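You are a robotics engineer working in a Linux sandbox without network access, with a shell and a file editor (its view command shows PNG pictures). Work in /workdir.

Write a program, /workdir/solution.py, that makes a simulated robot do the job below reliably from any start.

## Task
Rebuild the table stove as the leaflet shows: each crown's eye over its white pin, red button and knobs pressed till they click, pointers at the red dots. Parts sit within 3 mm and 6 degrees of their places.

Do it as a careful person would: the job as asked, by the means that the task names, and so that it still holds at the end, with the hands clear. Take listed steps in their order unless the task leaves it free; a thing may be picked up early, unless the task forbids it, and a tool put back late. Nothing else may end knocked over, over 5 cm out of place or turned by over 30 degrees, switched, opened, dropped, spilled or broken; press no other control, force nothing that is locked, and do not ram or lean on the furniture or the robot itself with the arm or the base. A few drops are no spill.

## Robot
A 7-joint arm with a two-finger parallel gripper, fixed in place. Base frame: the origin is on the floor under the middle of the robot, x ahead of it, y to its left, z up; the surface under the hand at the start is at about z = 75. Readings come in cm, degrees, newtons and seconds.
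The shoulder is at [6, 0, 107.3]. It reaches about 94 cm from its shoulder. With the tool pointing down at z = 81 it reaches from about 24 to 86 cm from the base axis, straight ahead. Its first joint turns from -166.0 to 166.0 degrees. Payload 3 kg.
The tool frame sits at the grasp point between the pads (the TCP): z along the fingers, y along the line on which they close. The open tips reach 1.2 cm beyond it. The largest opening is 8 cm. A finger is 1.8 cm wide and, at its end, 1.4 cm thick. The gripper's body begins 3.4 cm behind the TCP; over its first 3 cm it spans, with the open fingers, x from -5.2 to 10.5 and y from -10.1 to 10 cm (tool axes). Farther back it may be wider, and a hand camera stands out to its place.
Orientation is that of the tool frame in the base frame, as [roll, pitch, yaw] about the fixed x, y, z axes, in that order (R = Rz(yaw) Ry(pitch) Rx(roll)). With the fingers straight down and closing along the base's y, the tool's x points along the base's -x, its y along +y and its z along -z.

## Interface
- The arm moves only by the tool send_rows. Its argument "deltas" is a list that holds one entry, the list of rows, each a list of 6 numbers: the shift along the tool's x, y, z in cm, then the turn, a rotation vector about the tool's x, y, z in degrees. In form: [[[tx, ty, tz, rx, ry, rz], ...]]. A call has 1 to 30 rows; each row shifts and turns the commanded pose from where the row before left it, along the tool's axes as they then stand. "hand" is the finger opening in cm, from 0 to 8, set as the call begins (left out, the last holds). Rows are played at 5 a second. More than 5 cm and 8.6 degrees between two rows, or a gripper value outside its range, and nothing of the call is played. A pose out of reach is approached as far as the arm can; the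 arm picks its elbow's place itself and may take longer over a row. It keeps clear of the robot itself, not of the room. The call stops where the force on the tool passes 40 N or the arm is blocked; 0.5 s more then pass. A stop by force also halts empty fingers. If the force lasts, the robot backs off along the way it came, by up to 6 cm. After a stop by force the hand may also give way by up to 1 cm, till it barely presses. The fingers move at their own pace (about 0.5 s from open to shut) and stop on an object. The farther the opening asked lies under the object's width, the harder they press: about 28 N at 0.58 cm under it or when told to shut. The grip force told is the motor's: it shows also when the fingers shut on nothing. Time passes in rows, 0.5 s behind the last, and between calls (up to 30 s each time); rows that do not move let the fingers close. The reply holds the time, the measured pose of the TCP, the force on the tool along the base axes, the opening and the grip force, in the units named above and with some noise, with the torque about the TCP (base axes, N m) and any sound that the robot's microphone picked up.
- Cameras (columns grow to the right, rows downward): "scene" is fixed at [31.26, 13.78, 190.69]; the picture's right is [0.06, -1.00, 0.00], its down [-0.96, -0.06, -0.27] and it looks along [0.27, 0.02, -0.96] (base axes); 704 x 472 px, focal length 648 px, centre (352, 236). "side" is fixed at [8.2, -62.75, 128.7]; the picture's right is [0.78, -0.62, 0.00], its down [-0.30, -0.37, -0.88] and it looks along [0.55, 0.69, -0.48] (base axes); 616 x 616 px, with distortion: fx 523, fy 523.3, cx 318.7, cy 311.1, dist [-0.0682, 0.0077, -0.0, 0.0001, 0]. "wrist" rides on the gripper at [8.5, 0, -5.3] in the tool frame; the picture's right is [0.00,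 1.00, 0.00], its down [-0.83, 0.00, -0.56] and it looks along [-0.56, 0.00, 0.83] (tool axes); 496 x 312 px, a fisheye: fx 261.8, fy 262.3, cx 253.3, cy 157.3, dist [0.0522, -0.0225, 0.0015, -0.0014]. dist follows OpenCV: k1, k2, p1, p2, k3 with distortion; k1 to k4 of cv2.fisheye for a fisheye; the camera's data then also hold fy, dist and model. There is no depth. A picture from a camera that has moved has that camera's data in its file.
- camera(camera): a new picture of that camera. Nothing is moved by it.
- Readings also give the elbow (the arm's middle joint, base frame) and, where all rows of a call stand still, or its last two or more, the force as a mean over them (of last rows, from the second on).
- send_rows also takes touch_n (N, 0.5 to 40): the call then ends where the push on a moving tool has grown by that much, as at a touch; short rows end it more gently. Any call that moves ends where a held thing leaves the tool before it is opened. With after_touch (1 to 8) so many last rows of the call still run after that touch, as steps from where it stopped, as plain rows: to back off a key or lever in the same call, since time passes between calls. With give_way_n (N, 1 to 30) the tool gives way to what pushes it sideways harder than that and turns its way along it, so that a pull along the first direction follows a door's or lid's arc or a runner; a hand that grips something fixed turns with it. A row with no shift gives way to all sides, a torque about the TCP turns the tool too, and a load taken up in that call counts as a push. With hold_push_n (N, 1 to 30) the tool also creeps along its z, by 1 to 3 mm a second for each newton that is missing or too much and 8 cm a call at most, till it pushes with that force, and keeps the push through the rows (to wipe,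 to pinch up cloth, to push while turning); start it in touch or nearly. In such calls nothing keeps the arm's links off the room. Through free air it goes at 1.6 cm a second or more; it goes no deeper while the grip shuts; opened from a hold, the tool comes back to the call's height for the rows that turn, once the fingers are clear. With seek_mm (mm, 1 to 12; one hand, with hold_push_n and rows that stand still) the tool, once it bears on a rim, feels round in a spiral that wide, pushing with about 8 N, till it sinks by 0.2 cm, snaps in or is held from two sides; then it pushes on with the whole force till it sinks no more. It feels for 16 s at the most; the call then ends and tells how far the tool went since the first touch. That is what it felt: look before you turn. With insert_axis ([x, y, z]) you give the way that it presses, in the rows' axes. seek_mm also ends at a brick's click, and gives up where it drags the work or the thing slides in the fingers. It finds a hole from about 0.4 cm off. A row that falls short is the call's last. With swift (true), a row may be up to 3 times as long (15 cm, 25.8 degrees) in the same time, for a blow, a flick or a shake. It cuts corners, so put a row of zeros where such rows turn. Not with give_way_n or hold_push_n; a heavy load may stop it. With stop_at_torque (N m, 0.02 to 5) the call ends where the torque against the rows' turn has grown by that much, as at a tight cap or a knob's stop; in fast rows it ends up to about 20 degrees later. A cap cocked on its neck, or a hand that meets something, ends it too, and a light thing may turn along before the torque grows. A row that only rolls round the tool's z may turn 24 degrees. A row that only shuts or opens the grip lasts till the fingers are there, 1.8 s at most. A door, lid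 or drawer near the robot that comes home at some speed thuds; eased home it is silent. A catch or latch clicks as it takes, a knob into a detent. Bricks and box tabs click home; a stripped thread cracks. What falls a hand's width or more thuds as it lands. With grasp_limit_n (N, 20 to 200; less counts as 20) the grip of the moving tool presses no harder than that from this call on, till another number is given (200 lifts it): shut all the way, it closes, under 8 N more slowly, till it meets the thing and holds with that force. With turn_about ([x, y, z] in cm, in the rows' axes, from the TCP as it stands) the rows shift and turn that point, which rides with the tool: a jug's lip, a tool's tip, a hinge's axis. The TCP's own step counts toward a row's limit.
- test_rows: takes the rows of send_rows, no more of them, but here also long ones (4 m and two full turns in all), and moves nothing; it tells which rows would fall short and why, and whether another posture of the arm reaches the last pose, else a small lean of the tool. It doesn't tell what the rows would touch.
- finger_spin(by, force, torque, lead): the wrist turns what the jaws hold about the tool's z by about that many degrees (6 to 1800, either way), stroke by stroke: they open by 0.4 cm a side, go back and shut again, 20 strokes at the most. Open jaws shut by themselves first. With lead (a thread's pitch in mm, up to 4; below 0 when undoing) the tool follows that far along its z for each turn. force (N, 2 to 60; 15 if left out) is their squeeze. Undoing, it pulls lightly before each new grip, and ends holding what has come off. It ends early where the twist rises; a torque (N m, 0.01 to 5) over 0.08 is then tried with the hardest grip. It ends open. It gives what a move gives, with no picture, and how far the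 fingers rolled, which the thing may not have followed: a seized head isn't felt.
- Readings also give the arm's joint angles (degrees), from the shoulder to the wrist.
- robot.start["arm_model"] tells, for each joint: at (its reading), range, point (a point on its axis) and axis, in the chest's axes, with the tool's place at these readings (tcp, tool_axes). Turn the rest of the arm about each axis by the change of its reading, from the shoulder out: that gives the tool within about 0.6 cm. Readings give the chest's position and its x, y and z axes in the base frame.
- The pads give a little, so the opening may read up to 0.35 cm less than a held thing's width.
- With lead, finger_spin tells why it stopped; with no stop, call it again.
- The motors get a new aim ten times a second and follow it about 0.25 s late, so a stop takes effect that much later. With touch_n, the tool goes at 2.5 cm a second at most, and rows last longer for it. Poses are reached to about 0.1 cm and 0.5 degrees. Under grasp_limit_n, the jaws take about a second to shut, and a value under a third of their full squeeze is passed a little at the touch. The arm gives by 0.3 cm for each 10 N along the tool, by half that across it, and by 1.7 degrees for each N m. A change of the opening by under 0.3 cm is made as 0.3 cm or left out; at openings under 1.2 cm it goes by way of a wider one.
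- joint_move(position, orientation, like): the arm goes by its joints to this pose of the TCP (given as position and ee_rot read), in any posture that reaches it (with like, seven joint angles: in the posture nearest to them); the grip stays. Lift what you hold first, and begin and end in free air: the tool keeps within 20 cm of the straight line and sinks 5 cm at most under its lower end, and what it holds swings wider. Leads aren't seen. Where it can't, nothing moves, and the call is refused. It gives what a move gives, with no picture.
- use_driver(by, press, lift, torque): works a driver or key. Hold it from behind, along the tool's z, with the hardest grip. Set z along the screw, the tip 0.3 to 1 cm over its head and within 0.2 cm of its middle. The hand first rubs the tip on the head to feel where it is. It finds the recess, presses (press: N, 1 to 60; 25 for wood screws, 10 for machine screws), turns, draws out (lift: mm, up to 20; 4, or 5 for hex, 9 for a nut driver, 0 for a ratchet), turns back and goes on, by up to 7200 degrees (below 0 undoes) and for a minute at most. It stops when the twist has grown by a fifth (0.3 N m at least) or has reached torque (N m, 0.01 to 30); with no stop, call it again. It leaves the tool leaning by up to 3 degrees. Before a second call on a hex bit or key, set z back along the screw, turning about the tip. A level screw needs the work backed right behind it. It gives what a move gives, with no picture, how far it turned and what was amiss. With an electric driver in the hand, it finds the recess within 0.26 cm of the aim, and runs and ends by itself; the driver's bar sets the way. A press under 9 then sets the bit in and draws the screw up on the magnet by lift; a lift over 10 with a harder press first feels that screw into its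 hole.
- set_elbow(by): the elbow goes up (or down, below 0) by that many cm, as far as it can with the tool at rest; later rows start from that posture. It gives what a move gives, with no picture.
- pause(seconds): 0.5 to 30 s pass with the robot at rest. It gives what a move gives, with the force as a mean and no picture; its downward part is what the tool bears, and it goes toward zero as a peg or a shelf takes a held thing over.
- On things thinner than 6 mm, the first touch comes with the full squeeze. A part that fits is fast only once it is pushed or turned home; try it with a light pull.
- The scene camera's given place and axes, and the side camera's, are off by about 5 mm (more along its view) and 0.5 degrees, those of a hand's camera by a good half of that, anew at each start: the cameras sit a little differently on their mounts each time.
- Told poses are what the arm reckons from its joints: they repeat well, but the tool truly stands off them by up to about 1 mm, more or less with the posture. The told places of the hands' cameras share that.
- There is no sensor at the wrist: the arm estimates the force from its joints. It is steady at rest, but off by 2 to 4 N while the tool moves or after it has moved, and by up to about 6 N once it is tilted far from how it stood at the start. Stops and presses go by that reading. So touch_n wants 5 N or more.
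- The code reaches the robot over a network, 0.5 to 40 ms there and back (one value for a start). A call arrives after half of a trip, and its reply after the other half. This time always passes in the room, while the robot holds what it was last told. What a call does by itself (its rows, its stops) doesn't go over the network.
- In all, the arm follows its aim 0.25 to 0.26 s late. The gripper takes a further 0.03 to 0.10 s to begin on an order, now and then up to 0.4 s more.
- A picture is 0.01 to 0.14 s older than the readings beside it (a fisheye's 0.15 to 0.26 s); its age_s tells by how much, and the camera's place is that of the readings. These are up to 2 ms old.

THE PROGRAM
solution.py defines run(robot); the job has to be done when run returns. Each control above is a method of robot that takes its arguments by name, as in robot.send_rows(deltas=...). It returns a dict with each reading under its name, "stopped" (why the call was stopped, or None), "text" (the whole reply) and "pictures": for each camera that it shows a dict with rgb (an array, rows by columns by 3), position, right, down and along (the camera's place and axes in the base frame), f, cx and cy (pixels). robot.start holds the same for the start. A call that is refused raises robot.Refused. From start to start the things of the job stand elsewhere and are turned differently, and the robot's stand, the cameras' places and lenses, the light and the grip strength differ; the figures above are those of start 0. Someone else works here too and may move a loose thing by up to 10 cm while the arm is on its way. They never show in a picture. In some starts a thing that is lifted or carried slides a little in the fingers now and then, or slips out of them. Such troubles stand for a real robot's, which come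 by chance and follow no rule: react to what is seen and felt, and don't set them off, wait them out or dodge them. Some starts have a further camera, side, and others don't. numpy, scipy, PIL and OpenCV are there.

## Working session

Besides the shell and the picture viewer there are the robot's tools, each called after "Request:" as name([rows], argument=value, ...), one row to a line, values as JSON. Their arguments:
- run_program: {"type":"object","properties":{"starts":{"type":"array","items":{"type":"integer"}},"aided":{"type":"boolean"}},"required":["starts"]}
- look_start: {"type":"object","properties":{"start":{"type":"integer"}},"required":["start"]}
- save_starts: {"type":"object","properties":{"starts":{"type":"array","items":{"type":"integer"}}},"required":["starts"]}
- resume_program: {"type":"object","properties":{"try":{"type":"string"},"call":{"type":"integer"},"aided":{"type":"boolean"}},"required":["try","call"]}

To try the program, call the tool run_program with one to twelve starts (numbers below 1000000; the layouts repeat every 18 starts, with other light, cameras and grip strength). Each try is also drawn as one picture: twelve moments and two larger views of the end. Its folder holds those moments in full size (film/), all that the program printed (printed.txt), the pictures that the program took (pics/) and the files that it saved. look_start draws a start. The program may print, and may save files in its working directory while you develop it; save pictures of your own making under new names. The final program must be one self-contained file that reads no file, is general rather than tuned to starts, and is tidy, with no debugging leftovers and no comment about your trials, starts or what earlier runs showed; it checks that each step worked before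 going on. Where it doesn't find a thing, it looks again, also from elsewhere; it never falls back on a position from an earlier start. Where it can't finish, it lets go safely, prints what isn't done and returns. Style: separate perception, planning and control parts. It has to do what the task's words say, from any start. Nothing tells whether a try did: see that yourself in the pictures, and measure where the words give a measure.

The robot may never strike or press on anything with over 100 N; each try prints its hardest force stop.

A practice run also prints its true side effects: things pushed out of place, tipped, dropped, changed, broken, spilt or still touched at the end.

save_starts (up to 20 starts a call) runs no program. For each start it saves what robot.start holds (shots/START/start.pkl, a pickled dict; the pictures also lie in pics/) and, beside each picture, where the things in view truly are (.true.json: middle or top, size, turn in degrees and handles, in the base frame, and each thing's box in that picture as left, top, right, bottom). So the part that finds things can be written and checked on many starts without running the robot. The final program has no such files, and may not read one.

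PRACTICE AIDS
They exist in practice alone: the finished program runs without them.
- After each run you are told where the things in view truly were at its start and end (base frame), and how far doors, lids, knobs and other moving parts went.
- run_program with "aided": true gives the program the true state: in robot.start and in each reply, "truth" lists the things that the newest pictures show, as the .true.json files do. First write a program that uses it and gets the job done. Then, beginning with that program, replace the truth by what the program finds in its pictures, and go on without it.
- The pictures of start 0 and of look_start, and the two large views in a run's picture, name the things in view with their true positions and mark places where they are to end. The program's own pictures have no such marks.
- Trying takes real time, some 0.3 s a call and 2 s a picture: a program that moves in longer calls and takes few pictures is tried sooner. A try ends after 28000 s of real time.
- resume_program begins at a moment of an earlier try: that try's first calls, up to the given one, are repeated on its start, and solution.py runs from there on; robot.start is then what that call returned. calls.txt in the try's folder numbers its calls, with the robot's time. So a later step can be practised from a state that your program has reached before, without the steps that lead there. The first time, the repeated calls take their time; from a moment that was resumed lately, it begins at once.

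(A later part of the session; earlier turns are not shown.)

```bash
cd /workdir && cat src/g_task.py
```

```text
# ============================================================================
# The job: look, take, carry, seat and check each part in turn
# ============================================================================

ATTEMPTS = 9
ENTRY = {RING: 0.5, LARGE_CROWN: 0.9, SMALL_CROWN: 0.9, LARGE_LID: 0.7, SMALL_LID: 0.7,
         SUPPORT: 0.7, KNOB: 1.4, BUTTON: 1.0}  # height over its seat at which a part begins to engage
CLICKING = (KNOB, BUTTON)
NUDGES = [(0, 0), (0, 0), (0.1, 0), (-0.1, 0), (0, 0.1), (0, -0.1)]
AT_A_GLANCE, ON_CLOSE_LOOK, ON_INSPECTION = (0.2, 0.22, 3.0), (0.27, 0.3, 4.5), (0.35, 0.45, 6.0)


def misplacement(part, stove):
    """How far a part is off its seat: sideways (cm), in height at its rim (cm) and in turn (degrees)."""
    error = inverse(stove @ part.seat) @ part.pose
    height = abs(error[2, 3]) + part.kind.radius * math.sin(math.radians(min(lean_of(error), 90)))
    twisted = abs(wrap(yaw_of(error), part.kind.period)) if part.kind.period else 0.0
    return np.array([math.hypot(*carry(error, part.kind.middle)[:2]), height, twisted])


class Job:
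    def __init__(self, robot):
        self.arm = Arm(robot)
        self.cameras = Cameras(robot, self.arm)
        self.place = Workplace()
        self.first_view = View(robot.start["pictures"]["scene"])
        self.held = self.grasp = self.goal = None
        self.shunned, self.side, self.disturbed = [], -1, False

    # ---- getting about ------------------------------------------------------

    def room(self, *without):
        return Room(self.place, self.arm.shoulder, self.held, *without)

    def travel(self, goal):
        load = self.held and carry(inverse(self.grasp.hold), cloud_of(self.held.kind.model, 1.0))
        legs = route(self.room(), self.arm.pose, self.arm.roll, goal, self.arm.width, load)
        if legs is None:
            raise Setback("there is no free way")
        for leg in legs:
            self.arm.follow(leg)
            self.check_grip()

    def park(self):
        """Move the arm out of the scene camera's sight."""
        if self.place.board is None:
            ahead = carry(self.first_view.frame, (0, 0, 110))
            goal = parking(math.degrees(math.atan2(ahead[1], ahead[0])) + 75 * self.side)
            self.arm.follow(straight(self.arm.pose, shift(z=max(0, 110 - self.arm.pose[2, 3])) @ self.arm.pose))
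            self.arm.follow(sweep(self.arm.shoulder, self.arm.pose, self.arm.roll, goal))
        else:
            self.travel(parking(yaw_of(self.place.board) + 90 + 65 * self.side))

    # ---- looking -------------------------------------------------------------

    def views_of(self, point, distance, tilts):
        """Wrist pictures of a point from different sides, as far as the arm gets there."""
        self.arm.grip(8.0)
        views = []
        for tool in viewpoints(self.room(), self.cameras.mount, point, distance, tilts, self.arm.heading):
            self.travel(tool)
            views.append(self.cameras.wrist())
        return views

    def read_furniture(self, view, stove):
        """Note the stove, the board and the leaflet as a scene picture shows them."""
        board = find_board(view, stove)
        if board.score < CREDIBLE and self.place.board is None:
            raise Setback("the board is not to be seen")
        if board.score >= CREDIBLE:
            self.place.board = board.pose
        self.place.move_stove(stove)
        leaflet = find_leaflet(view, self.place.board)
        self.place.leaflet = leaflet.pose if leaflet.score > CREDIBLE else leaflet_stand(self.place.board)

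    def get_bearings(self):
        """Find the stove, then calibrate both cameras on it."""
        view = self.first_view
        for _ in range(4):
            try:
                stove = find_stove(view)
                if stove.score < CREDIBLE:
                    raise Setback("the stove is not to be seen")
                self.read_furniture(view, stove.pose)
                self.calibrate_wrist_camera()
                self.calibrate_scene_camera()
                return
            except Setback as setback:
                print(f"Looking again: {setback}.")
                self.park()
                self.side = -self.side
                view = self.cameras.view("scene")
        raise Setback("the stove was not found")

    def calibrate_wrist_camera(self):
        views = self.views_of(self.place.stove[:3, 3], 25, (0, -20, 20, 0, 20, -20))
        if len(views) < 3:
            raise Setback("the stove is out of reach")
        rough = best_fits(FITTINGS, [self.place.stove], views, 3.0, leeway(1, 1, 1, 2, 2, 3), 2, reaches=COARSE)[0]
        stove, correction = calibrate(views, rough.pose)
        if min(rate(FITTINGS, stove, [view]) for view in views) < CREDIBLE:
            raise Setback("the stove is not where it was seen")
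        self.cameras.corrections["wrist"] = correction
        self.place.move_stove(stove)

    def calibrate_scene_camera(self):
        self.park()
        view, stove = self.cameras.view("scene"), self.place.stove
        seen = best_fits(FITTINGS, [stove], [view], 2.5, leeway(2, 2, 1.5, 0.01, 0.01, 1))[0]
        if seen.score < CREDIBLE:
            raise Setback("the stove is not where it was seen")
        view.place(stove @ inverse(seen.pose) @ view.frame)
        self.cameras.corrections["scene"] = inverse(view.told) @ view.frame
        self.read_furniture(view, stove)
        self.place.take_stock(view)

    def survey(self):
        """Look over the whole table again; returns the picture."""
        self.park()
        view = self.cameras.view("scene")
        masked = [view.behind(self.place.seated_bodies())]
        if fit(FITTINGS, self.place.stove, masked, leeway(0.1, 0.1, 0.1, 0.1, 0.1, 0.2), least=0.2).score < CONVINCING:
            self.find_moved_stove(view)
        self.read_furniture(view, self.place.stove)
        self.place.take_stock(view)
        return view

    def find_moved_stove(self, view):
        self.place.move_stove(find_stove(view, self.place.seated_solids()).pose)
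        if not self.track_stove(self.views_of(self.place.stove[:3, 3], 30, (0, 0))):
            raise Setback("the stove is not to be seen")

    def track_stove(self, views, about=np.eye(4)):
        """Measure the stove anew, most exactly around a place on it; False if it isn't there."""
        if not views:
            return False
        views = [view.behind(self.place.part_bodies()) for view in views]
        found = fit(FITTINGS, self.place.stove, views, leeway(0.15, 0.15, 0.1, 0.15, 0.15, 0.3), about, least=0.1)
        if found.score < CONVINCING:
            found = by_score([found, *best_fits(FITTINGS, [self.place.stove], views, 2.0, leeway(1, 1, 0.4, 2, 2, 3),
                                                about=about, reaches=COARSE, least=0.1)])[0]
        if found.score >= CREDIBLE:
            self.place.move_stove(found.pose)
        return found.score >= CREDIBLE

    def track_board(self, views, point):
        """Measure the board anew, most exactly around a point."""
        views = [view.behind(self.place.bodies()) for view in views]
        found = fit(BOARD, self.place.board, views, leeway(0.1, 0.1, 0.002, 0.002, 0.002, 0.1),
                    pose(carry(inverse(self.place.board), point)), least=0.05)
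        if found.score > CONVINCING:
            self.place.board = found.pose

    def examine(self, part, point):
        """Look closely at a point from two sides; True if the part is there."""
        views = self.views_of(point, 17 + part.kind.radius, (0, 0))
        if not views:
            return False
        self.track_board(views, point)
        found = find_near(part, point, [view.behind(self.place.fixed_bodies(part)) for view in views], self.place)
        middle = carry(found.pose, part.kind.middle)
        if (found.score < CREDIBLE or np.linalg.norm(middle - point) > 7
                or any(p.seated and p.kind is part.kind and p.overlaps(p.kind, middle) for p in self.place.parts)):
            return False
        self.place.note(part, found.pose)
        return True

    def search_views(self):
        """Pictures that between them show the whole table: from either side, then with the wrist camera."""
        yield self.survey()
        self.side = -self.side
        yield self.survey()
        for spot in sorted(self.place.spots(27), key=lambda point: np.linalg.norm(point - self.place.stove[:3, 3])):
            yield from self.views_of(spot, 38, (0,))

    def locate(self, part):
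        """Find a loose part: where it was last seen, else wherever a picture suggests."""
        if part.pose is not None and self.examine(part, part.middle):
            return
        part.pose, tried = None, []
        for view in self.search_views():
            fresh = distinct([*tried, *self.place.candidates(part, view)], 2.0)[len(tried):]
            for point in fresh[:2]:
                tried.append(point)
                if self.examine(part, point):
                    return
        part.pose = None
        raise Setback("it is not to be seen")

    # ---- taking and holding ----------------------------------------------------

    def approach(self, part, plan):
        """Bring the hand over a part and look once more; False if it lies otherwise than planned."""
        grasp, source = plan
        self.travel(backed_off(source @ grasp.take, 4.0))
        view = self.cameras.wrist().behind(self.place.fixed_bodies(part))
        found = fit_turn(part.kind, source, [view], leeway(0.12, 0.12, 0.05, 0.4, 0.4, 0.6), grasp.take, 0.2)
        if found.score < (FAINT + CREDIBLE) / 2:
            raise Setback("it is no longer where it was")
        part.pose = found.pose
        return gap(found.pose, source)[1] < 6

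    def take(self, part, targets=None, least=0.1):
        """Pick up a part so that it can be brought to one of the target poses; False if there is no way."""
        for _ in range(3):
            plan = plan_grasp(self.room(part), part, targets, self.shunned, least)
            if plan is None:
                return False
            if self.approach(part, plan):
                self.close_on(part, plan.grasp)
                self.lift(4.5)
                return True
        raise Setback("it is not clear how it lies")

    def close_on(self, part, grasp):
        goal = part.pose @ grasp.take
        self.arm.follow(straight(self.arm.pose, backed_off(goal, 2.5)), hand=grasp.opening)
        self.arm.settle(backed_off(goal, 2.4))
        for _ in range(2):
            way = goal[:3, 3] - self.arm.pose[:3, 3]
            if np.linalg.norm(way) > 0.25:
                self.arm.feel(way, 0.25, TOUCH_FORCE + 1)
        if gap(self.arm.pose, goal)[0] > 0.35:
            self.shunned.append(goal)
            raise Setback("the hand met something on its way down")
        self.arm.grip(0.0)
        if self.arm.empty or abs(self.arm.width - grasp.width) > (0.8 if part.kind.wide else 0.4):
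            raise Setback("the fingers did not close on it")
        self.held, self.grasp, part.seated = part, grasp, False

    def lift(self, height):
        part = self.held
        stopped = self.arm.feel(height * (part.pose[:3, 2] if lean_of(part.pose) < 5 else UP), 0.5, 2 * TOUCH_FORCE)
        self.check_grip()
        if stopped:
            self.release()
            raise Setback("it does not come away")

    def check_grip(self):
        """Notice a part that has left the fingers; it is first looked for under the hand."""
        if self.held and (self.arm.empty or self.arm.width < self.grasp.width - 0.9):
            self.held.pose = self.place.flat_on_ground(self.arm.pose @ inverse(self.grasp.hold))
            self.held, self.disturbed = None, True
            raise Setback("it slipped out of the fingers")

    def look_at_hand(self):
        """Measure how the part sits in the fingers; returns the picture."""
        view = self.cameras.wrist()
        self.check_grip()
        found = find_in_hand(self.held.kind, self.arm.pose, self.grasp.hold, view)
        if found.score < FAINT:
            raise Setback("it does not sit in the fingers as it should")
        self.held.pose = found.pose
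        self.grasp = self.grasp._replace(hold=inverse(found.pose) @ self.arm.pose)
        return view

    def release(self):
        """Open the fingers where they are and draw them clear."""
        self.held.pose, self.held = self.arm.pose @ inverse(self.grasp.hold), None
        self.arm.grip(release_opening(self.grasp))
        self.arm.follow(straight(self.arm.pose, backed_off(self.arm.pose, 5.5), 1.2))

    def set_down(self):
        """Stand the held part on a free spot."""
        part, room = self.held, self.room()
        part.pose = self.arm.pose @ inverse(self.grasp.hold)
        resting = plan_set_down(room, part.kind, self.grasp, free_spots(self.place, room, part)[:16:4])
        if resting is None:
            raise Setback("there is no place to set it down")
        self.travel(shift(z=3.0) @ resting @ self.grasp.hold)
        idle = self.arm.rest()
        self.arm.feel(-UP * 3.2, 0.2)
        self.check_grip()
        self.arm.ease(-UP, idle)
        self.release()
        part.pose = self.place.flat_on_ground(part.pose)

    def let_go(self):
        """Get back to an empty, open hand above the work."""
        try:
            self.check_grip()
            if self.held:
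                self.disturbed = True
                self.arm.play(straight(self.arm.pose, shift(z=2.5) @ self.arm.pose, 1.0))
                self.set_down()
        except Setback as setback:
            print(f"Letting go: {setback}.")
        if self.held:
            self.arm.feel(-UP * (self.arm.pose[2, 3] - TABLE_LEVEL), 0.4)
            self.held.pose, self.held = self.arm.pose @ inverse(self.grasp.hold), None
        self.arm.grip(min(8.0, max(self.arm.opening, self.arm.width + 1.0, 1.3)))
        if self.arm.pose[2, 3] < TABLE_LEVEL + 25:
            self.arm.play(straight(self.arm.pose, backed_off(self.arm.pose, 4.0), 1.2))

    # ---- seating ---------------------------------------------------------------

    def seats(self, part):
        return twins(part.kind, self.place.stove @ part.seat)

    def over_seat(self, part, height):
        """The tool's pose that holds the part at a height over its seat."""
        twin = min(self.seats(part), key=lambda T: gap(T, self.goal)[1])
        if not part.kind.period:
            twin = twin @ turn("z", yaw_of(inverse(twin) @ self.goal))
        return twin @ shift(z=height) @ self.grasp.hold

    def bring_to_seat(self, part):
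        """Carry the held part over its seat."""
        _, self.goal = plan_release(self.room(), part.kind, self.seats(part), self.grasp)
        if self.goal is None:
            raise Setback("it can't be seated as it is held")
        self.travel(self.over_seat(part, ENTRY[part.kind] + 2.5))

    def line_up(self, part):
        """Hold the part just over its seat, judging both in the same picture."""
        height = ENTRY[part.kind] + 0.7
        for _ in range(6):
            planned = self.grasp.hold
            if not self.track_stove([self.look_at_hand()], part.seat):
                raise Setback("the stove is not where it was seen")
            distance, angle = gap(self.arm.pose, self.over_seat(part, height))
            if distance < 0.3 and angle < 2:
                return
            if gap(planned, self.grasp.hold)[1] > 8:
                self.bring_to_seat(part)
            else:
                self.arm.settle(self.over_seat(part, height), DESCENT_SHIFT)

    def insert(self, part, nudge):
        """Lower the part into its seat by touch; True if it went home."""
        self.arm.settle(shift(*nudge) @ self.over_seat(part, ENTRY[part.kind] + 0.3))
        down, home = -self.place.stove[:3, 2], self.over_seat(part, 0.0)[:3, 3]
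        idle = self.arm.rest()
        for force in (TOUCH_FORCE, TOUCH_FORCE + 1):
            left = (home - self.arm.pose[:3, 3]) @ down
            if left > 0.2:
                self.arm.feel(down * (left + 0.2), 0.1, force)
        self.check_grip()
        done = (home - self.arm.pose[:3, 3]) @ down < (0.25 if part.kind.wide else 0.4)
        if done and part.kind in CLICKING:
            done = self.arm.heard("snap", "click") or self.arm.press_until_click(down, idle)
        self.arm.ease(down, idle)
        return done

    def seat(self, part):
        self.look_at_hand()
        self.bring_to_seat(part)
        for nudge in NUDGES:
            self.line_up(part)
            if self.insert(part, nudge):
                self.release()
                return
            self.arm.feel(self.place.stove[:3, 2], 0.4, 2 * TOUCH_FORCE)
            self.arm.settle(self.over_seat(part, ENTRY[part.kind] + 0.7), DESCENT_SHIFT)
        raise Setback("it does not go into its seat")

    # ---- checking ----------------------------------------------------------------

    def sits_well(self, part, views, limits):
        """Judge from pictures whether a part is on its seat, its marks included."""
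        kind, views = part.kind, [view.behind(self.place.bodies(part)) for view in views]
        found = fit_turn(kind, self.place.stove @ part.seat, views, leeway(0.3, 0.3, 0.15, 2, 2, 4), pose(kind.middle), 0.15)
        if found.score < CREDIBLE or marks_seen(kind, found.pose, views) < FAINT:
            return False
        part.pose = found.pose
        return bool((misplacement(part, self.place.stove) < limits).all())

    def passes_close_look(self, part, limits):
        middle = carry(self.place.stove @ part.seat, part.kind.middle)
        views = self.views_of(middle, 17 + part.kind.radius, (0, 0, 0))
        return self.track_stove(views, part.seat) and self.sits_well(part, views, limits)

    def verify(self, part):
        """Check the seating from where the hand is and, in doubt, from more sides."""
        self.arm.grip(8.0)
        views = [self.cameras.wrist()]
        return (self.track_stove(views, part.seat) and self.sits_well(part, views, AT_A_GLANCE)
                or self.passes_close_look(part, ON_CLOSE_LOOK))

    def inspect(self):
        """Look the stove over; a part that no longer sits right counts as loose again."""
        for _ in range(2):
            views = self.views_of(self.place.stove[:3, 3], 28, (0, 0, 0))
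            if self.track_stove(views):
                break
            self.survey()
        else:
            raise Setback("the stove is not to be seen")
        for part in reversed(self.place.parts):
            if part.seated and share_in_sight(part.kind.model, part.pose,
                                              [view.behind(self.place.bodies(part)) for view in views]) > 0.3:
                part.seated = self.sits_well(part, views, ON_INSPECTION) or self.passes_close_look(part, ON_INSPECTION)
        self.disturbed = False

    # ---- the leaflet's steps -----------------------------------------------------

    def move_aside(self, part, least=0.1):
        """Stand a part upright on a free spot; False if there is no way to take it."""
        if not self.take(part, least=least):
            return False
        self.set_down()
        return True

    def make_room(self, part):
        """For a part that can't be seated from where it lies: move it, or else what hems it in."""
        if self.move_aside(part):
            return
        for other in self.place.neighbours(part):
            if plan_grasp(self.room(part, other), part, shunned=self.shunned):
                self.locate(other)
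                if self.move_aside(other):
                    return
        self.shunned = []
        if not self.move_aside(part, least=-0.3):
            raise Setback("no grasp is in reach")

    def advance(self, part):
        """Seat a part, or do what has to be done first."""
        self.locate(part)
        if self.disturbed:
            self.inspect()
            if part is not self.next_part():
                return
        for other in self.place.in_the_way(part):
            other.seated = False
            self.locate(other)
            self.make_room(other)
            return
        if not self.take(part, self.seats(part)):
            self.make_room(part)
            return
        self.seat(part)
        part.seated = self.verify(part)
        if not part.seated:
            self.disturbed = True
            raise Setback("it does not sit right")

    def next_part(self):
        return next((part for part in self.place.parts if not part.seated), None)

    def rebuild(self):
        self.get_bearings()
        attempts = collections.Counter()
        while attempts[part := self.next_part()] < ATTEMPTS:
            attempts[part] += 1
            try:
                if part is None:
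                    self.inspect()
                    if self.next_part() is None:
                        return
                else:
                    self.advance(part)
            except Setback as setback:
                print(f"The {part.name if part else 'last look'}: {setback}.")
                self.let_go()
        raise Setback("too many attempts have failed")


def run(robot):
    job = Job(robot)
    try:
        job.rebuild()
        job.park()
    except (Setback, robot.Refused) as setback:
        print(f"Stopped: {setback}.")
        job.let_go()
    missing = [part.name for part in job.place.parts if not part.seated]
    print(f"Not done: {', '.join(missing)}." if missing else "The stove is rebuilt.")
```

Request:
run_program(starts=[4,6,9,10,11,12])

```text
start 4: the program ran to its end; ended at 682 s after 484 calls; force stops 0; side effects: none; picture: runs/023_start4/film.png
truly, at the start (base frame, cm): cream table stove middle [63.5, 20.9, 79.4], turned 0.0 degrees; steel drip ring middle [61.5, 51.0, 76.9], turned -90.0 degrees; large brass crown middle [82.4, 39.4, 77.2], turned -115.0 degrees; large black burner lid middle [73.2, 39.6, 76.9], turned -90.0 degrees; round pan support middle [78.5, 51.2, 78.5], turned -100.0 degrees; steel drip ring middle [55.9, -26.2, 76.6], turned -34.0 degrees; small brass crown middle [82.4, -7.4, 77.2], turned -65.0 degrees; small black burner lid middle [73.2, -7.6, 76.9], turned -90.0 degrees; round pan support middle [73.7, -25.3, 78.0], turned 176.0 degrees; black stove knob middle [65.5, 39.6, 77.4], turned -60.0 degrees; black stove knob middle [61.5, -14.4, 77.4], turned -144.0 degrees; red spark button middle [53.2, -13.8, 75.9], turned 92.0 degrees
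truly, at the end (base frame, cm): cream table stove middle [63.4, 20.9, 79.4], turned 0.0 degrees; steel drip ring middle [72.0, 23.4, 82.2], turned -167.0 degrees; large brass crown middle [54.5, 23.8, 82.3], turned -1.0 degrees; large black burner lid middle [54.5, 23.2, 83.4], turned -78.0 degrees; round pan support middle [72.1, 23.4, 83.8], turned -180.0 degrees; steel drip ring middle [54.7, 23.3, 81.5], turned 101.0 degrees; small brass crown middle [72.1, 23.9, 83.0], turned 1.0 degrees; small black burner lid middle [72.0, 23.5, 84.1], turned 40.0 degrees; round pan support middle [54.4, 23.3, 83.1], turned -180.0 degrees; black stove knob middle [72.2, 11.6, 82.7], turned 0.0 degrees; black stove knob middle [54.6, 11.6, 82.0], turned 1.0 degrees; red spark button middle [63.4, 11.6, 82.0], turned -180.0 degrees
#111 t172 >>> The large crown: it slipped out of the fingers.
#484 t682 >>> The stove is rebuilt.

start 6: the program ran to its end; ended at 422 s after 314 calls; force stops 0; side effects: none; picture: runs/023_start6/film.png
truly, at the start (base frame, cm): cream table stove middle [57.5, 10.8, 80.0], turned 92.0 degrees; steel drip ring middle [56.5, 46.0, 76.9], turned -90.0 degrees; large brass crown middle [77.4, 34.4, 77.2], turned -115.0 degrees; large black burner lid middle [68.2, 34.6, 76.9], turned -90.0 degrees; round pan support middle [73.5, 46.2, 78.5], turned -100.0 degrees; steel drip ring middle [54.1, -29.1, 76.9], turned -57.0 degrees; small brass crown middle [78.5, -15.1, 77.2], turned -2.0 degrees; small black burner lid middle [68.2, -12.6, 76.9], turned -90.0 degrees; round pan support middle [74.5, -28.9, 78.0], turned 169.0 degrees; black stove knob middle [60.5, 34.6, 77.4], turned -60.0 degrees; black stove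 knob middle [60.6, -14.9, 77.4], turned -31.0 degrees; red spark button middle [44.0, -15.2, 75.9], turned 120.0 degrees; grey stove board middle [65.7, 11.0, 75.6], turned -90.0 degrees
truly, at the end (base frame, cm): cream table stove middle [57.5, 10.8, 80.0], turned 92.0 degrees; steel drip ring middle [54.7, 19.5, 82.4], turned 173.0 degrees; large brass crown middle [54.8, 1.9, 83.2], turned 90.0 degrees; round pan support middle [73.5, 46.2, 78.5], turned -100.0 degrees; steel drip ring middle [55.3, 1.9, 82.4], turned 2.0 degrees; small brass crown middle [54.3, 19.4, 83.2], turned 92.0 degrees; small black burner lid middle [54.9, 19.5, 84.3], turned -28.0 degrees; round pan support middle [55.3, 2.0, 84.0], turned 2.0 degrees; black stove knob middle [60.5, 34.6, 77.4], turned -60.0 degrees; black stove knob middle [60.6, -14.9, 77.4], turned -31.0 degrees; red spark button middle [44.0, -15.2, 75.9], turned 120.0 degrees; grey stove board middle [65.7, 11.0, 75.6], turned -90.0 degrees; red tea towel middle [91.0, 52.3, 76.3], its own corners [[93.4, 42.3, 75.1], [102.6, 60.2, 75.1], [89.2, 65.0, 75.3], [99.2, 42.9, 75.1]], 32% lying open; table stove leaflet middle [93.5, 11.0, 88.3], turned -90.0 degrees
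#300 t411 >>> The right pan support: the arm fell short of its goal.
#302 t412 >>> The right pan support: the arm fell short of its goal.
#304 t414 >>> The right pan support: the arm fell short of its goal.
#306 t416 >>> The right pan support: the arm fell short of its goal.
#308 t417 >>> The right pan support: the arm fell short of its goal.
#310 t419 >>> The right pan support: the arm fell short of its goal.
#312 t421 >>> The right pan support: the arm fell short of its goal.
#313 t421 >>> The right pan support: the arm fell short of its goal.
#314 t422 >>> The right pan support: the arm fell short of its goal.
#314 t422 >>> Stopped: too many attempts have failed.
#314 t422 >>> Not done: right pan support, left knob, right knob, red button.

start 9: the program ran to its end; ended at 775 s after 540 calls; force stops 0; side effects: none; picture: runs/023_start9/film.png
truly, at the start (base frame, cm): cream table stove middle [62.7, 21.0, 80.0], turned -90.0 degrees; steel drip ring middle [56.5, 56.0, 76.9], turned -90.0 degrees; large brass crown middle [77.4, 44.4, 77.2], turned -115.0 degrees; large black burner lid middle [68.2, 44.6, 76.9], turned -90.0 degrees; round pan support middle [73.5, 56.2, 78.5], turned -100.0 degrees; steel drip ring middle [49.7, -15.5, 76.9], turned 30.0 degrees; small brass crown middle [77.4, -2.3, 77.2], turned -65.0 degrees; small black burner lid middle [68.2, -2.6, 76.9], turned -90.0 degrees; round pan support middle [70.9, -15.9, 78.5], turned 102.0 degrees; black stove knob middle [60.5, 44.6, 77.4], turned -60.0 degrees; black stove knob middle [60.5, -2.6, 77.4], turned -120.0 degrees; red spark button middle [55.1, -4.6, 77.1], turned 43.0 degrees; grey stove board middle [65.7, 21.0, 75.6], turned -90.0 degrees
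truly, at the end (base frame, cm): cream table stove middle [62.7, 21.0, 80.0], turned -90.0 degrees; steel drip ring middle [65.1, 30.0, 82.4], turned -166.0 degrees; large brass crown middle [65.7, 29.8, 83.2], turned -90.0 degrees; large black burner lid middle [65.1, 29.8, 84.3], turned -158.0 degrees; round pan support middle [65.1, 29.7, 84.0], turned 0.0 degrees; steel drip ring middle [65.0, 12.2, 82.4], turned 52.0 degrees; small brass crown middle [65.6, 12.3, 83.2], turned -90.0 degrees; small black burner lid middle [65.0, 12.3, 84.3], turned 139.0 degrees; round pan support middle [65.1, 12.1, 84.0], turned -90.0 degrees; black stove knob middle [53.4, 29.8, 83.0], turned -90.0 degrees; black stove knob middle [53.4, 12.2, 83.0], turned -91.0 degrees; red spark button middle [53.4, 21.0, 82.6], turned 105.0 degrees
#113 t176 >>> The large crown: it can't be seated as it is held.
#335 t490 >>> The right pan support: the arm was stopped (stopped in row 5: the held thing left the tool; the commanded pose is now the measured one).
#335 t490 >>> Letting go: it slipped out of the fingers.
#540 t775 >>> The stove is rebuilt.

start 10: the program ran to its end; ended at 648 s after 468 calls; force stops 0; side effects: stove knob small is still touched; picture: runs/023_start10/film.png
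truly, at the start (base frame, cm): cream table stove middle [67.7, 16.0, 80.0], turned -90.0 degrees; steel drip ring middle [61.5, 51.0, 76.9], turned -90.0 degrees; large brass crown middle [82.4, 39.4, 77.2], turned -115.0 degrees; large black burner lid middle [73.2, 39.6, 76.9], turned -90.0 degrees; round pan support middle [78.5, 51.2, 78.5], turned -100.0 degrees; steel drip ring middle [53.2, -19.0, 76.8], turned 95.0 degrees; small brass crown middle [83.6, -11.1, 77.2], turned 63.0 degrees; small black burner lid middle [75.7, -9.8, 76.9], turned 15.0 degrees; round pan support middle [77.0, -27.5, 78.0], turned 101.0 degrees; black stove knob middle [65.5, 39.6, 77.4], turned -60.0 degrees; black stove knob middle [64.4, -12.0, 77.4], turned -47.0 degrees; red spark button middle [48.8, -8.1, 75.9], turned 102.0 degrees
truly, at the end (base frame, cm): cream table stove middle [67.7, 16.0, 80.0], turned -90.0 degrees; steel drip ring middle [70.1, 24.9, 82.4], turned -161.0 degrees; large brass crown middle [70.6, 24.8, 83.2], turned -90.0 degrees; large black burner lid middle [70.1, 24.8, 84.3], turned -49.0 degrees; round pan support middle [70.2, 24.9, 84.0], turned 0.0 degrees; steel drip ring middle [70.1, 7.1, 82.4], turned 72.0 degrees; small brass crown middle [70.7, 7.2, 83.2], turned -90.0 degrees; small black burner lid middle [70.3, 7.2, 84.3], turned 121.0 degrees; round pan support middle [70.0, 7.2, 84.0], turned -90.0 degrees; black stove knob middle [58.4, 24.8, 83.0], turned -90.0 degrees; black stove knob middle [57.9, 7.2, 85.7], turned -90.0 degrees; red spark button middle [48.8, -8.1, 75.9], turned 102.0 degrees; grey stove board middle [70.7, 16.0, 75.6], turned -90.0 degrees; table stove leaflet middle [98.5, 16.0, 88.3], turned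 -90.0 degrees
  s = (x.conj() * x).real
solution.py:279: RuntimeWarning: overflow encountered in square
  aside = (offsets ** 2).sum(1) - (rays @ offsets.T) ** 2
Traceback (most recent call last):
  File "solution.py", line 2081, in run
    try: _run(_R[0])
         ~~~~^^^^^^^
  File "solution.py", line 2013, in run
    job.rebuild()
    ~~~~~~~~~~~^^
  File "solution.py", line 2003, in rebuild
    self.advance(part)
    ~~~~~~~~~~~~^^^^^^
  File "solution.py", line 2045, in g
    r=f(*a,**k)
  File "solution.py", line 1983, in advance
    self.seat(part)
    ~~~~~~~~~^^^^^^
  File "solution.py", line 1900, in seat
    self.line_up(part)
    ~~~~~~~~~~~~^^^^^^
  File "solution.py", line 1870, in line_up
    if not self.track_stove([self.look_at_hand()], part.seat):
                             ~~~~~~~~~~~~~~~~~^^
  File "solution.py", line 1801, in look_at_hand
    found = find_in_hand(self.held.kind, self.arm.pose, self.grasp.hold, view)
  File "solution.py", line 2045, in g
    r=f(*a,**k)
  File "solution.py", line 1072, in find_in_hand
    return best if kind.wide else fit_turn(kind, best.pose, [view], slack, inverse(best.pose) @ tool, 0.2)
                                  ~~~~~~~~^^^^^^^^^^^^^^^^^^^^^^^^^^^^^^^^^^^^^^^^^^^^^^^^^^^^^^^^^^^^^^^^
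  File "solution.py", line 2071, in fit_turn
    r=_ft0(*a,**k); c=sys._getframe(1).f_code.co_name
  File "solution.py", line 990, in fit_turn
    fits = [fit(kind.model, T, views, slack, about, least=least)]
            ~~~^^^^^^^^^^^^^^^^^^^^^^^^^^^^^^^^^^^^^^^^^^^^^^^^^
  File "solution.py", line 2067, in fit
    r=_fit0(*a,**k); c=sys._getframe(1).f_code.co_name
  File "solution.py", line 669, in fit
    strain = untwist(back @ inverse(guess) @ T @ about) / slack ** 2
             ~~~~~~~^^^^^^^^^^^^^^^^^^^^^^^^^^^^^^^^^^^
  File "solution.py", line 56, in untwist
    return np.r_[T[:3, 3], Rotation.from_matrix(T[:3, :3]).as_rotvec()]
                           ~~~~~~~~~~~~~~~~~~~~^^^^^^^^^^^
  File "scipy/spatial/transform/_rotation.pyx", line 1143, in scipy.spatial.transform._rotation.Rotation.from_matrix
ValueError: Non-positive determinant (left-handed or null coordinate frame) in rotation matrix 0: [[-5.15105461e+19 -2.08484182e+25 -2.31054583e+23]
 [ 9.75740248e+23  3.94918341e+29  4.37672018e+27]
 [ 1.08052777e+22  4.37329740e+27  4.84674855e+25]].

start 11: the program ran to its end; ended at 684 s after 492 calls; force stops 0; side effects: none; picture: runs/023_start11/film.png
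truly, at the start (base frame, cm): cream table stove middle [41.7, 47.8, 79.5], turned -122.0 degrees; steel drip ring middle [14.5, 72.5, 76.9], turned -45.0 degrees; large brass crown middle [37.5, 79.0, 77.2], turned -70.0 degrees; large black burner lid middle [30.8, 72.7, 76.9], turned -45.0 degrees; round pan support middle [26.4, 84.6, 78.5], turned -55.0 degrees; steel drip ring middle [67.0, 15.8, 76.9], turned 166.0 degrees; small brass crown middle [70.5, 46.0, 77.2], turned -20.0 degrees; small black burner lid middle [64.2, 39.3, 76.9], turned -45.0 degrees; round pan support middle [84.6, 31.1, 78.0], turned 31.0 degrees; black stove knob middle [24.7, 61.9, 77.4], turned -140.0 degrees; black stove knob middle [53.6, 28.3, 77.4], turned 36.0 degrees; red spark button middle [53.0, 20.7, 75.9], turned 82.0 degrees; grey stove board middle [45.8, 54.2, 75.6], turned -45.0 degrees
truly, at the end (base frame, cm): cream table stove middle [41.8, 47.8, 79.5], turned -122.0 degrees; steel drip ring middle [48.5, 53.8, 82.3], turned 109.0 degrees; large brass crown middle [48.9, 53.6, 83.1], turned -122.0 degrees; large black burner lid middle [48.5, 53.9, 84.2], turned 45.0 degrees; round pan support middle [48.4, 53.8, 83.9], turned 148.0 degrees; steel drip ring middle [39.1, 39.0, 81.6], turned -130.0 degrees; small brass crown middle [39.6, 38.7, 82.4], turned -122.0 degrees; small black burner lid middle [39.1, 39.1, 83.5], turned 125.0 degrees; round pan support middle [39.1, 39.0, 83.2], turned -122.0 degrees; black stove knob middle [38.5, 60.2, 82.7], turned -122.0 degrees; black stove knob middle [29.1, 45.3, 82.0], turned -122.0 degrees; red spark button middle [33.8, 52.7, 82.0], turned -157.0 degrees
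#492 t684 >>> The stove is rebuilt.

start 12: the program ran to its end; ended at 730 s after 541 calls; force stops 0; side effects: stove spark is still touched; picture: runs/023_start12/film.png
truly, at the start (base frame, cm): cream table stove middle [62.7, 21.0, 80.0], turned -90.0 degrees; steel drip ring middle [56.5, 56.0, 76.9], turned -90.0 degrees; large brass crown middle [77.4, 44.4, 77.2], turned -115.0 degrees; large black burner lid middle [68.2, 44.6, 76.9], turned -90.0 degrees; round pan support middle [73.5, 56.2, 78.5], turned -100.0 degrees; steel drip ring middle [48.9, -16.9, 76.9], turned 178.0 degrees; small brass crown middle [77.4, -2.4, 77.2], turned -65.0 degrees; small black burner lid middle [66.3, -1.3, 76.9], turned -87.0 degrees; round pan support middle [71.5, -21.3, 78.0], turned 96.0 degrees; black stove knob middle [60.5, 44.6, 77.4], turned -60.0 degrees; black stove knob middle [60.5, -2.6, 77.4], turned -120.0 degrees; red spark button middle [43.7, -6.1, 75.9], turned 2.0 degrees
truly, at the end (base frame, cm): cream table stove middle [62.7, 21.0, 80.0], turned -90.0 degrees; steel drip ring middle [65.1, 29.9, 82.4], turned -160.0 degrees; large brass crown middle [65.7, 29.8, 83.2], turned -90.0 degrees; large black burner lid middle [65.1, 29.9, 84.3], turned 139.0 degrees; round pan support middle [65.2, 29.8, 84.0], turned 0.0 degrees; steel drip ring middle [65.2, 12.2, 82.4], turned -161.0 degrees; small brass crown middle [65.7, 12.3, 83.2], turned -90.0 degrees; small black burner lid middle [65.1, 12.3, 84.3], turned 133.0 degrees; round pan support middle [65.0, 12.2, 84.0], turned 0.0 degrees; black stove knob middle [53.4, 29.8, 83.0], turned -90.0 degrees; black stove knob middle [53.4, 12.2, 83.0], turned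 -90.0 degrees; red spark button middle [53.7, 20.9, 84.5], turned 5.0 degrees; grey stove board middle [65.7, 21.0, 75.6], turned -90.0 degrees; table stove leaflet middle [93.5, 21.0, 88.3], turned -90.0 degrees
#115 t174 >>> The large crown: it can't be seated as it is held.
Traceback (most recent call last):
  File "solution.py", line 2081, in run
    try: _run(_R[0])
         ~~~~^^^^^^^
  File "solution.py", line 2013, in run
    job.rebuild()
    ~~~~~~~~~~~^^
  File "solution.py", line 2003, in rebuild
    self.advance(part)
    ~~~~~~~~~~~~^^^^^^
  File "solution.py", line 2045, in g
    r=f(*a,**k)
  File "solution.py", line 1983, in advance
    self.seat(part)
    ~~~~~~~~~^^^^^^
  File "solution.py", line 1900, in seat
    self.line_up(part)
    ~~~~~~~~~~~~^^^^^^
  File "solution.py", line 1870, in line_up
    if not self.track_stove([self.look_at_hand()], part.seat):
                             ~~~~~~~~~~~~~~~~~^^
  File "solution.py", line 1801, in look_at_hand
    found = find_in_hand(self.held.kind, self.arm.pose, self.grasp.hold, view)
  File "solution.py", line 2045, in g
    r=f(*a,**k)
  File "solution.py", line 1072, in find_in_hand
    return best if kind.wide else fit_turn(kind, best.pose, [view], slack, inverse(best.pose) @ tool, 0.2)
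                                  ~~~~~~~~^^^^^^^^^^^^^^^^^^^^^^^^^^^^^^^^^^^^^^^^^^^^^^^^^^^^^^^^^^^^^^^^
  File "solution.py", line 2071, in fit_turn
    r=_ft0(*a,**k); c=sys._getframe(1).f_code.co_name
  File "solution.py", line 990, in fit_turn
    fits = [fit(kind.model, T, views, slack, about, least=least)]
            ~~~^^^^^^^^^^^^^^^^^^^^^^^^^^^^^^^^^^^^^^^^^^^^^^^^^
  File "solution.py", line 2067, in fit
    r=_fit0(*a,**k); c=sys._getframe(1).f_code.co_name
  File "solution.py", line 669, in fit
    strain = untwist(back @ inverse(guess) @ T @ about) / slack ** 2
             ~~~~~~~^^^^^^^^^^^^^^^^^^^^^^^^^^^^^^^^^^^
  File "solution.py", line 56, in untwist
    return np.r_[T[:3, 3], Rotation.from_matrix(T[:3, :3]).as_rotvec()]
                           ~~~~~~~~~~~~~~~~~~~~^^^^^^^^^^^
  File "scipy/spatial/transform/_rotation.pyx", line 1143, in scipy.spatial.transform._rotation.Rotation.from_matrix
ValueError: Non-positive determinant (left-handed or null coordinate frame) in rotation matrix 0: [[6.60461304e+15 3.35761606e+13 1.43000405e+15]
 [3.35761606e+13 1.70692599e+11 7.26977416e+12]
 [1.43000405e+15 7.26977416e+12 3.09618695e+14]].
```

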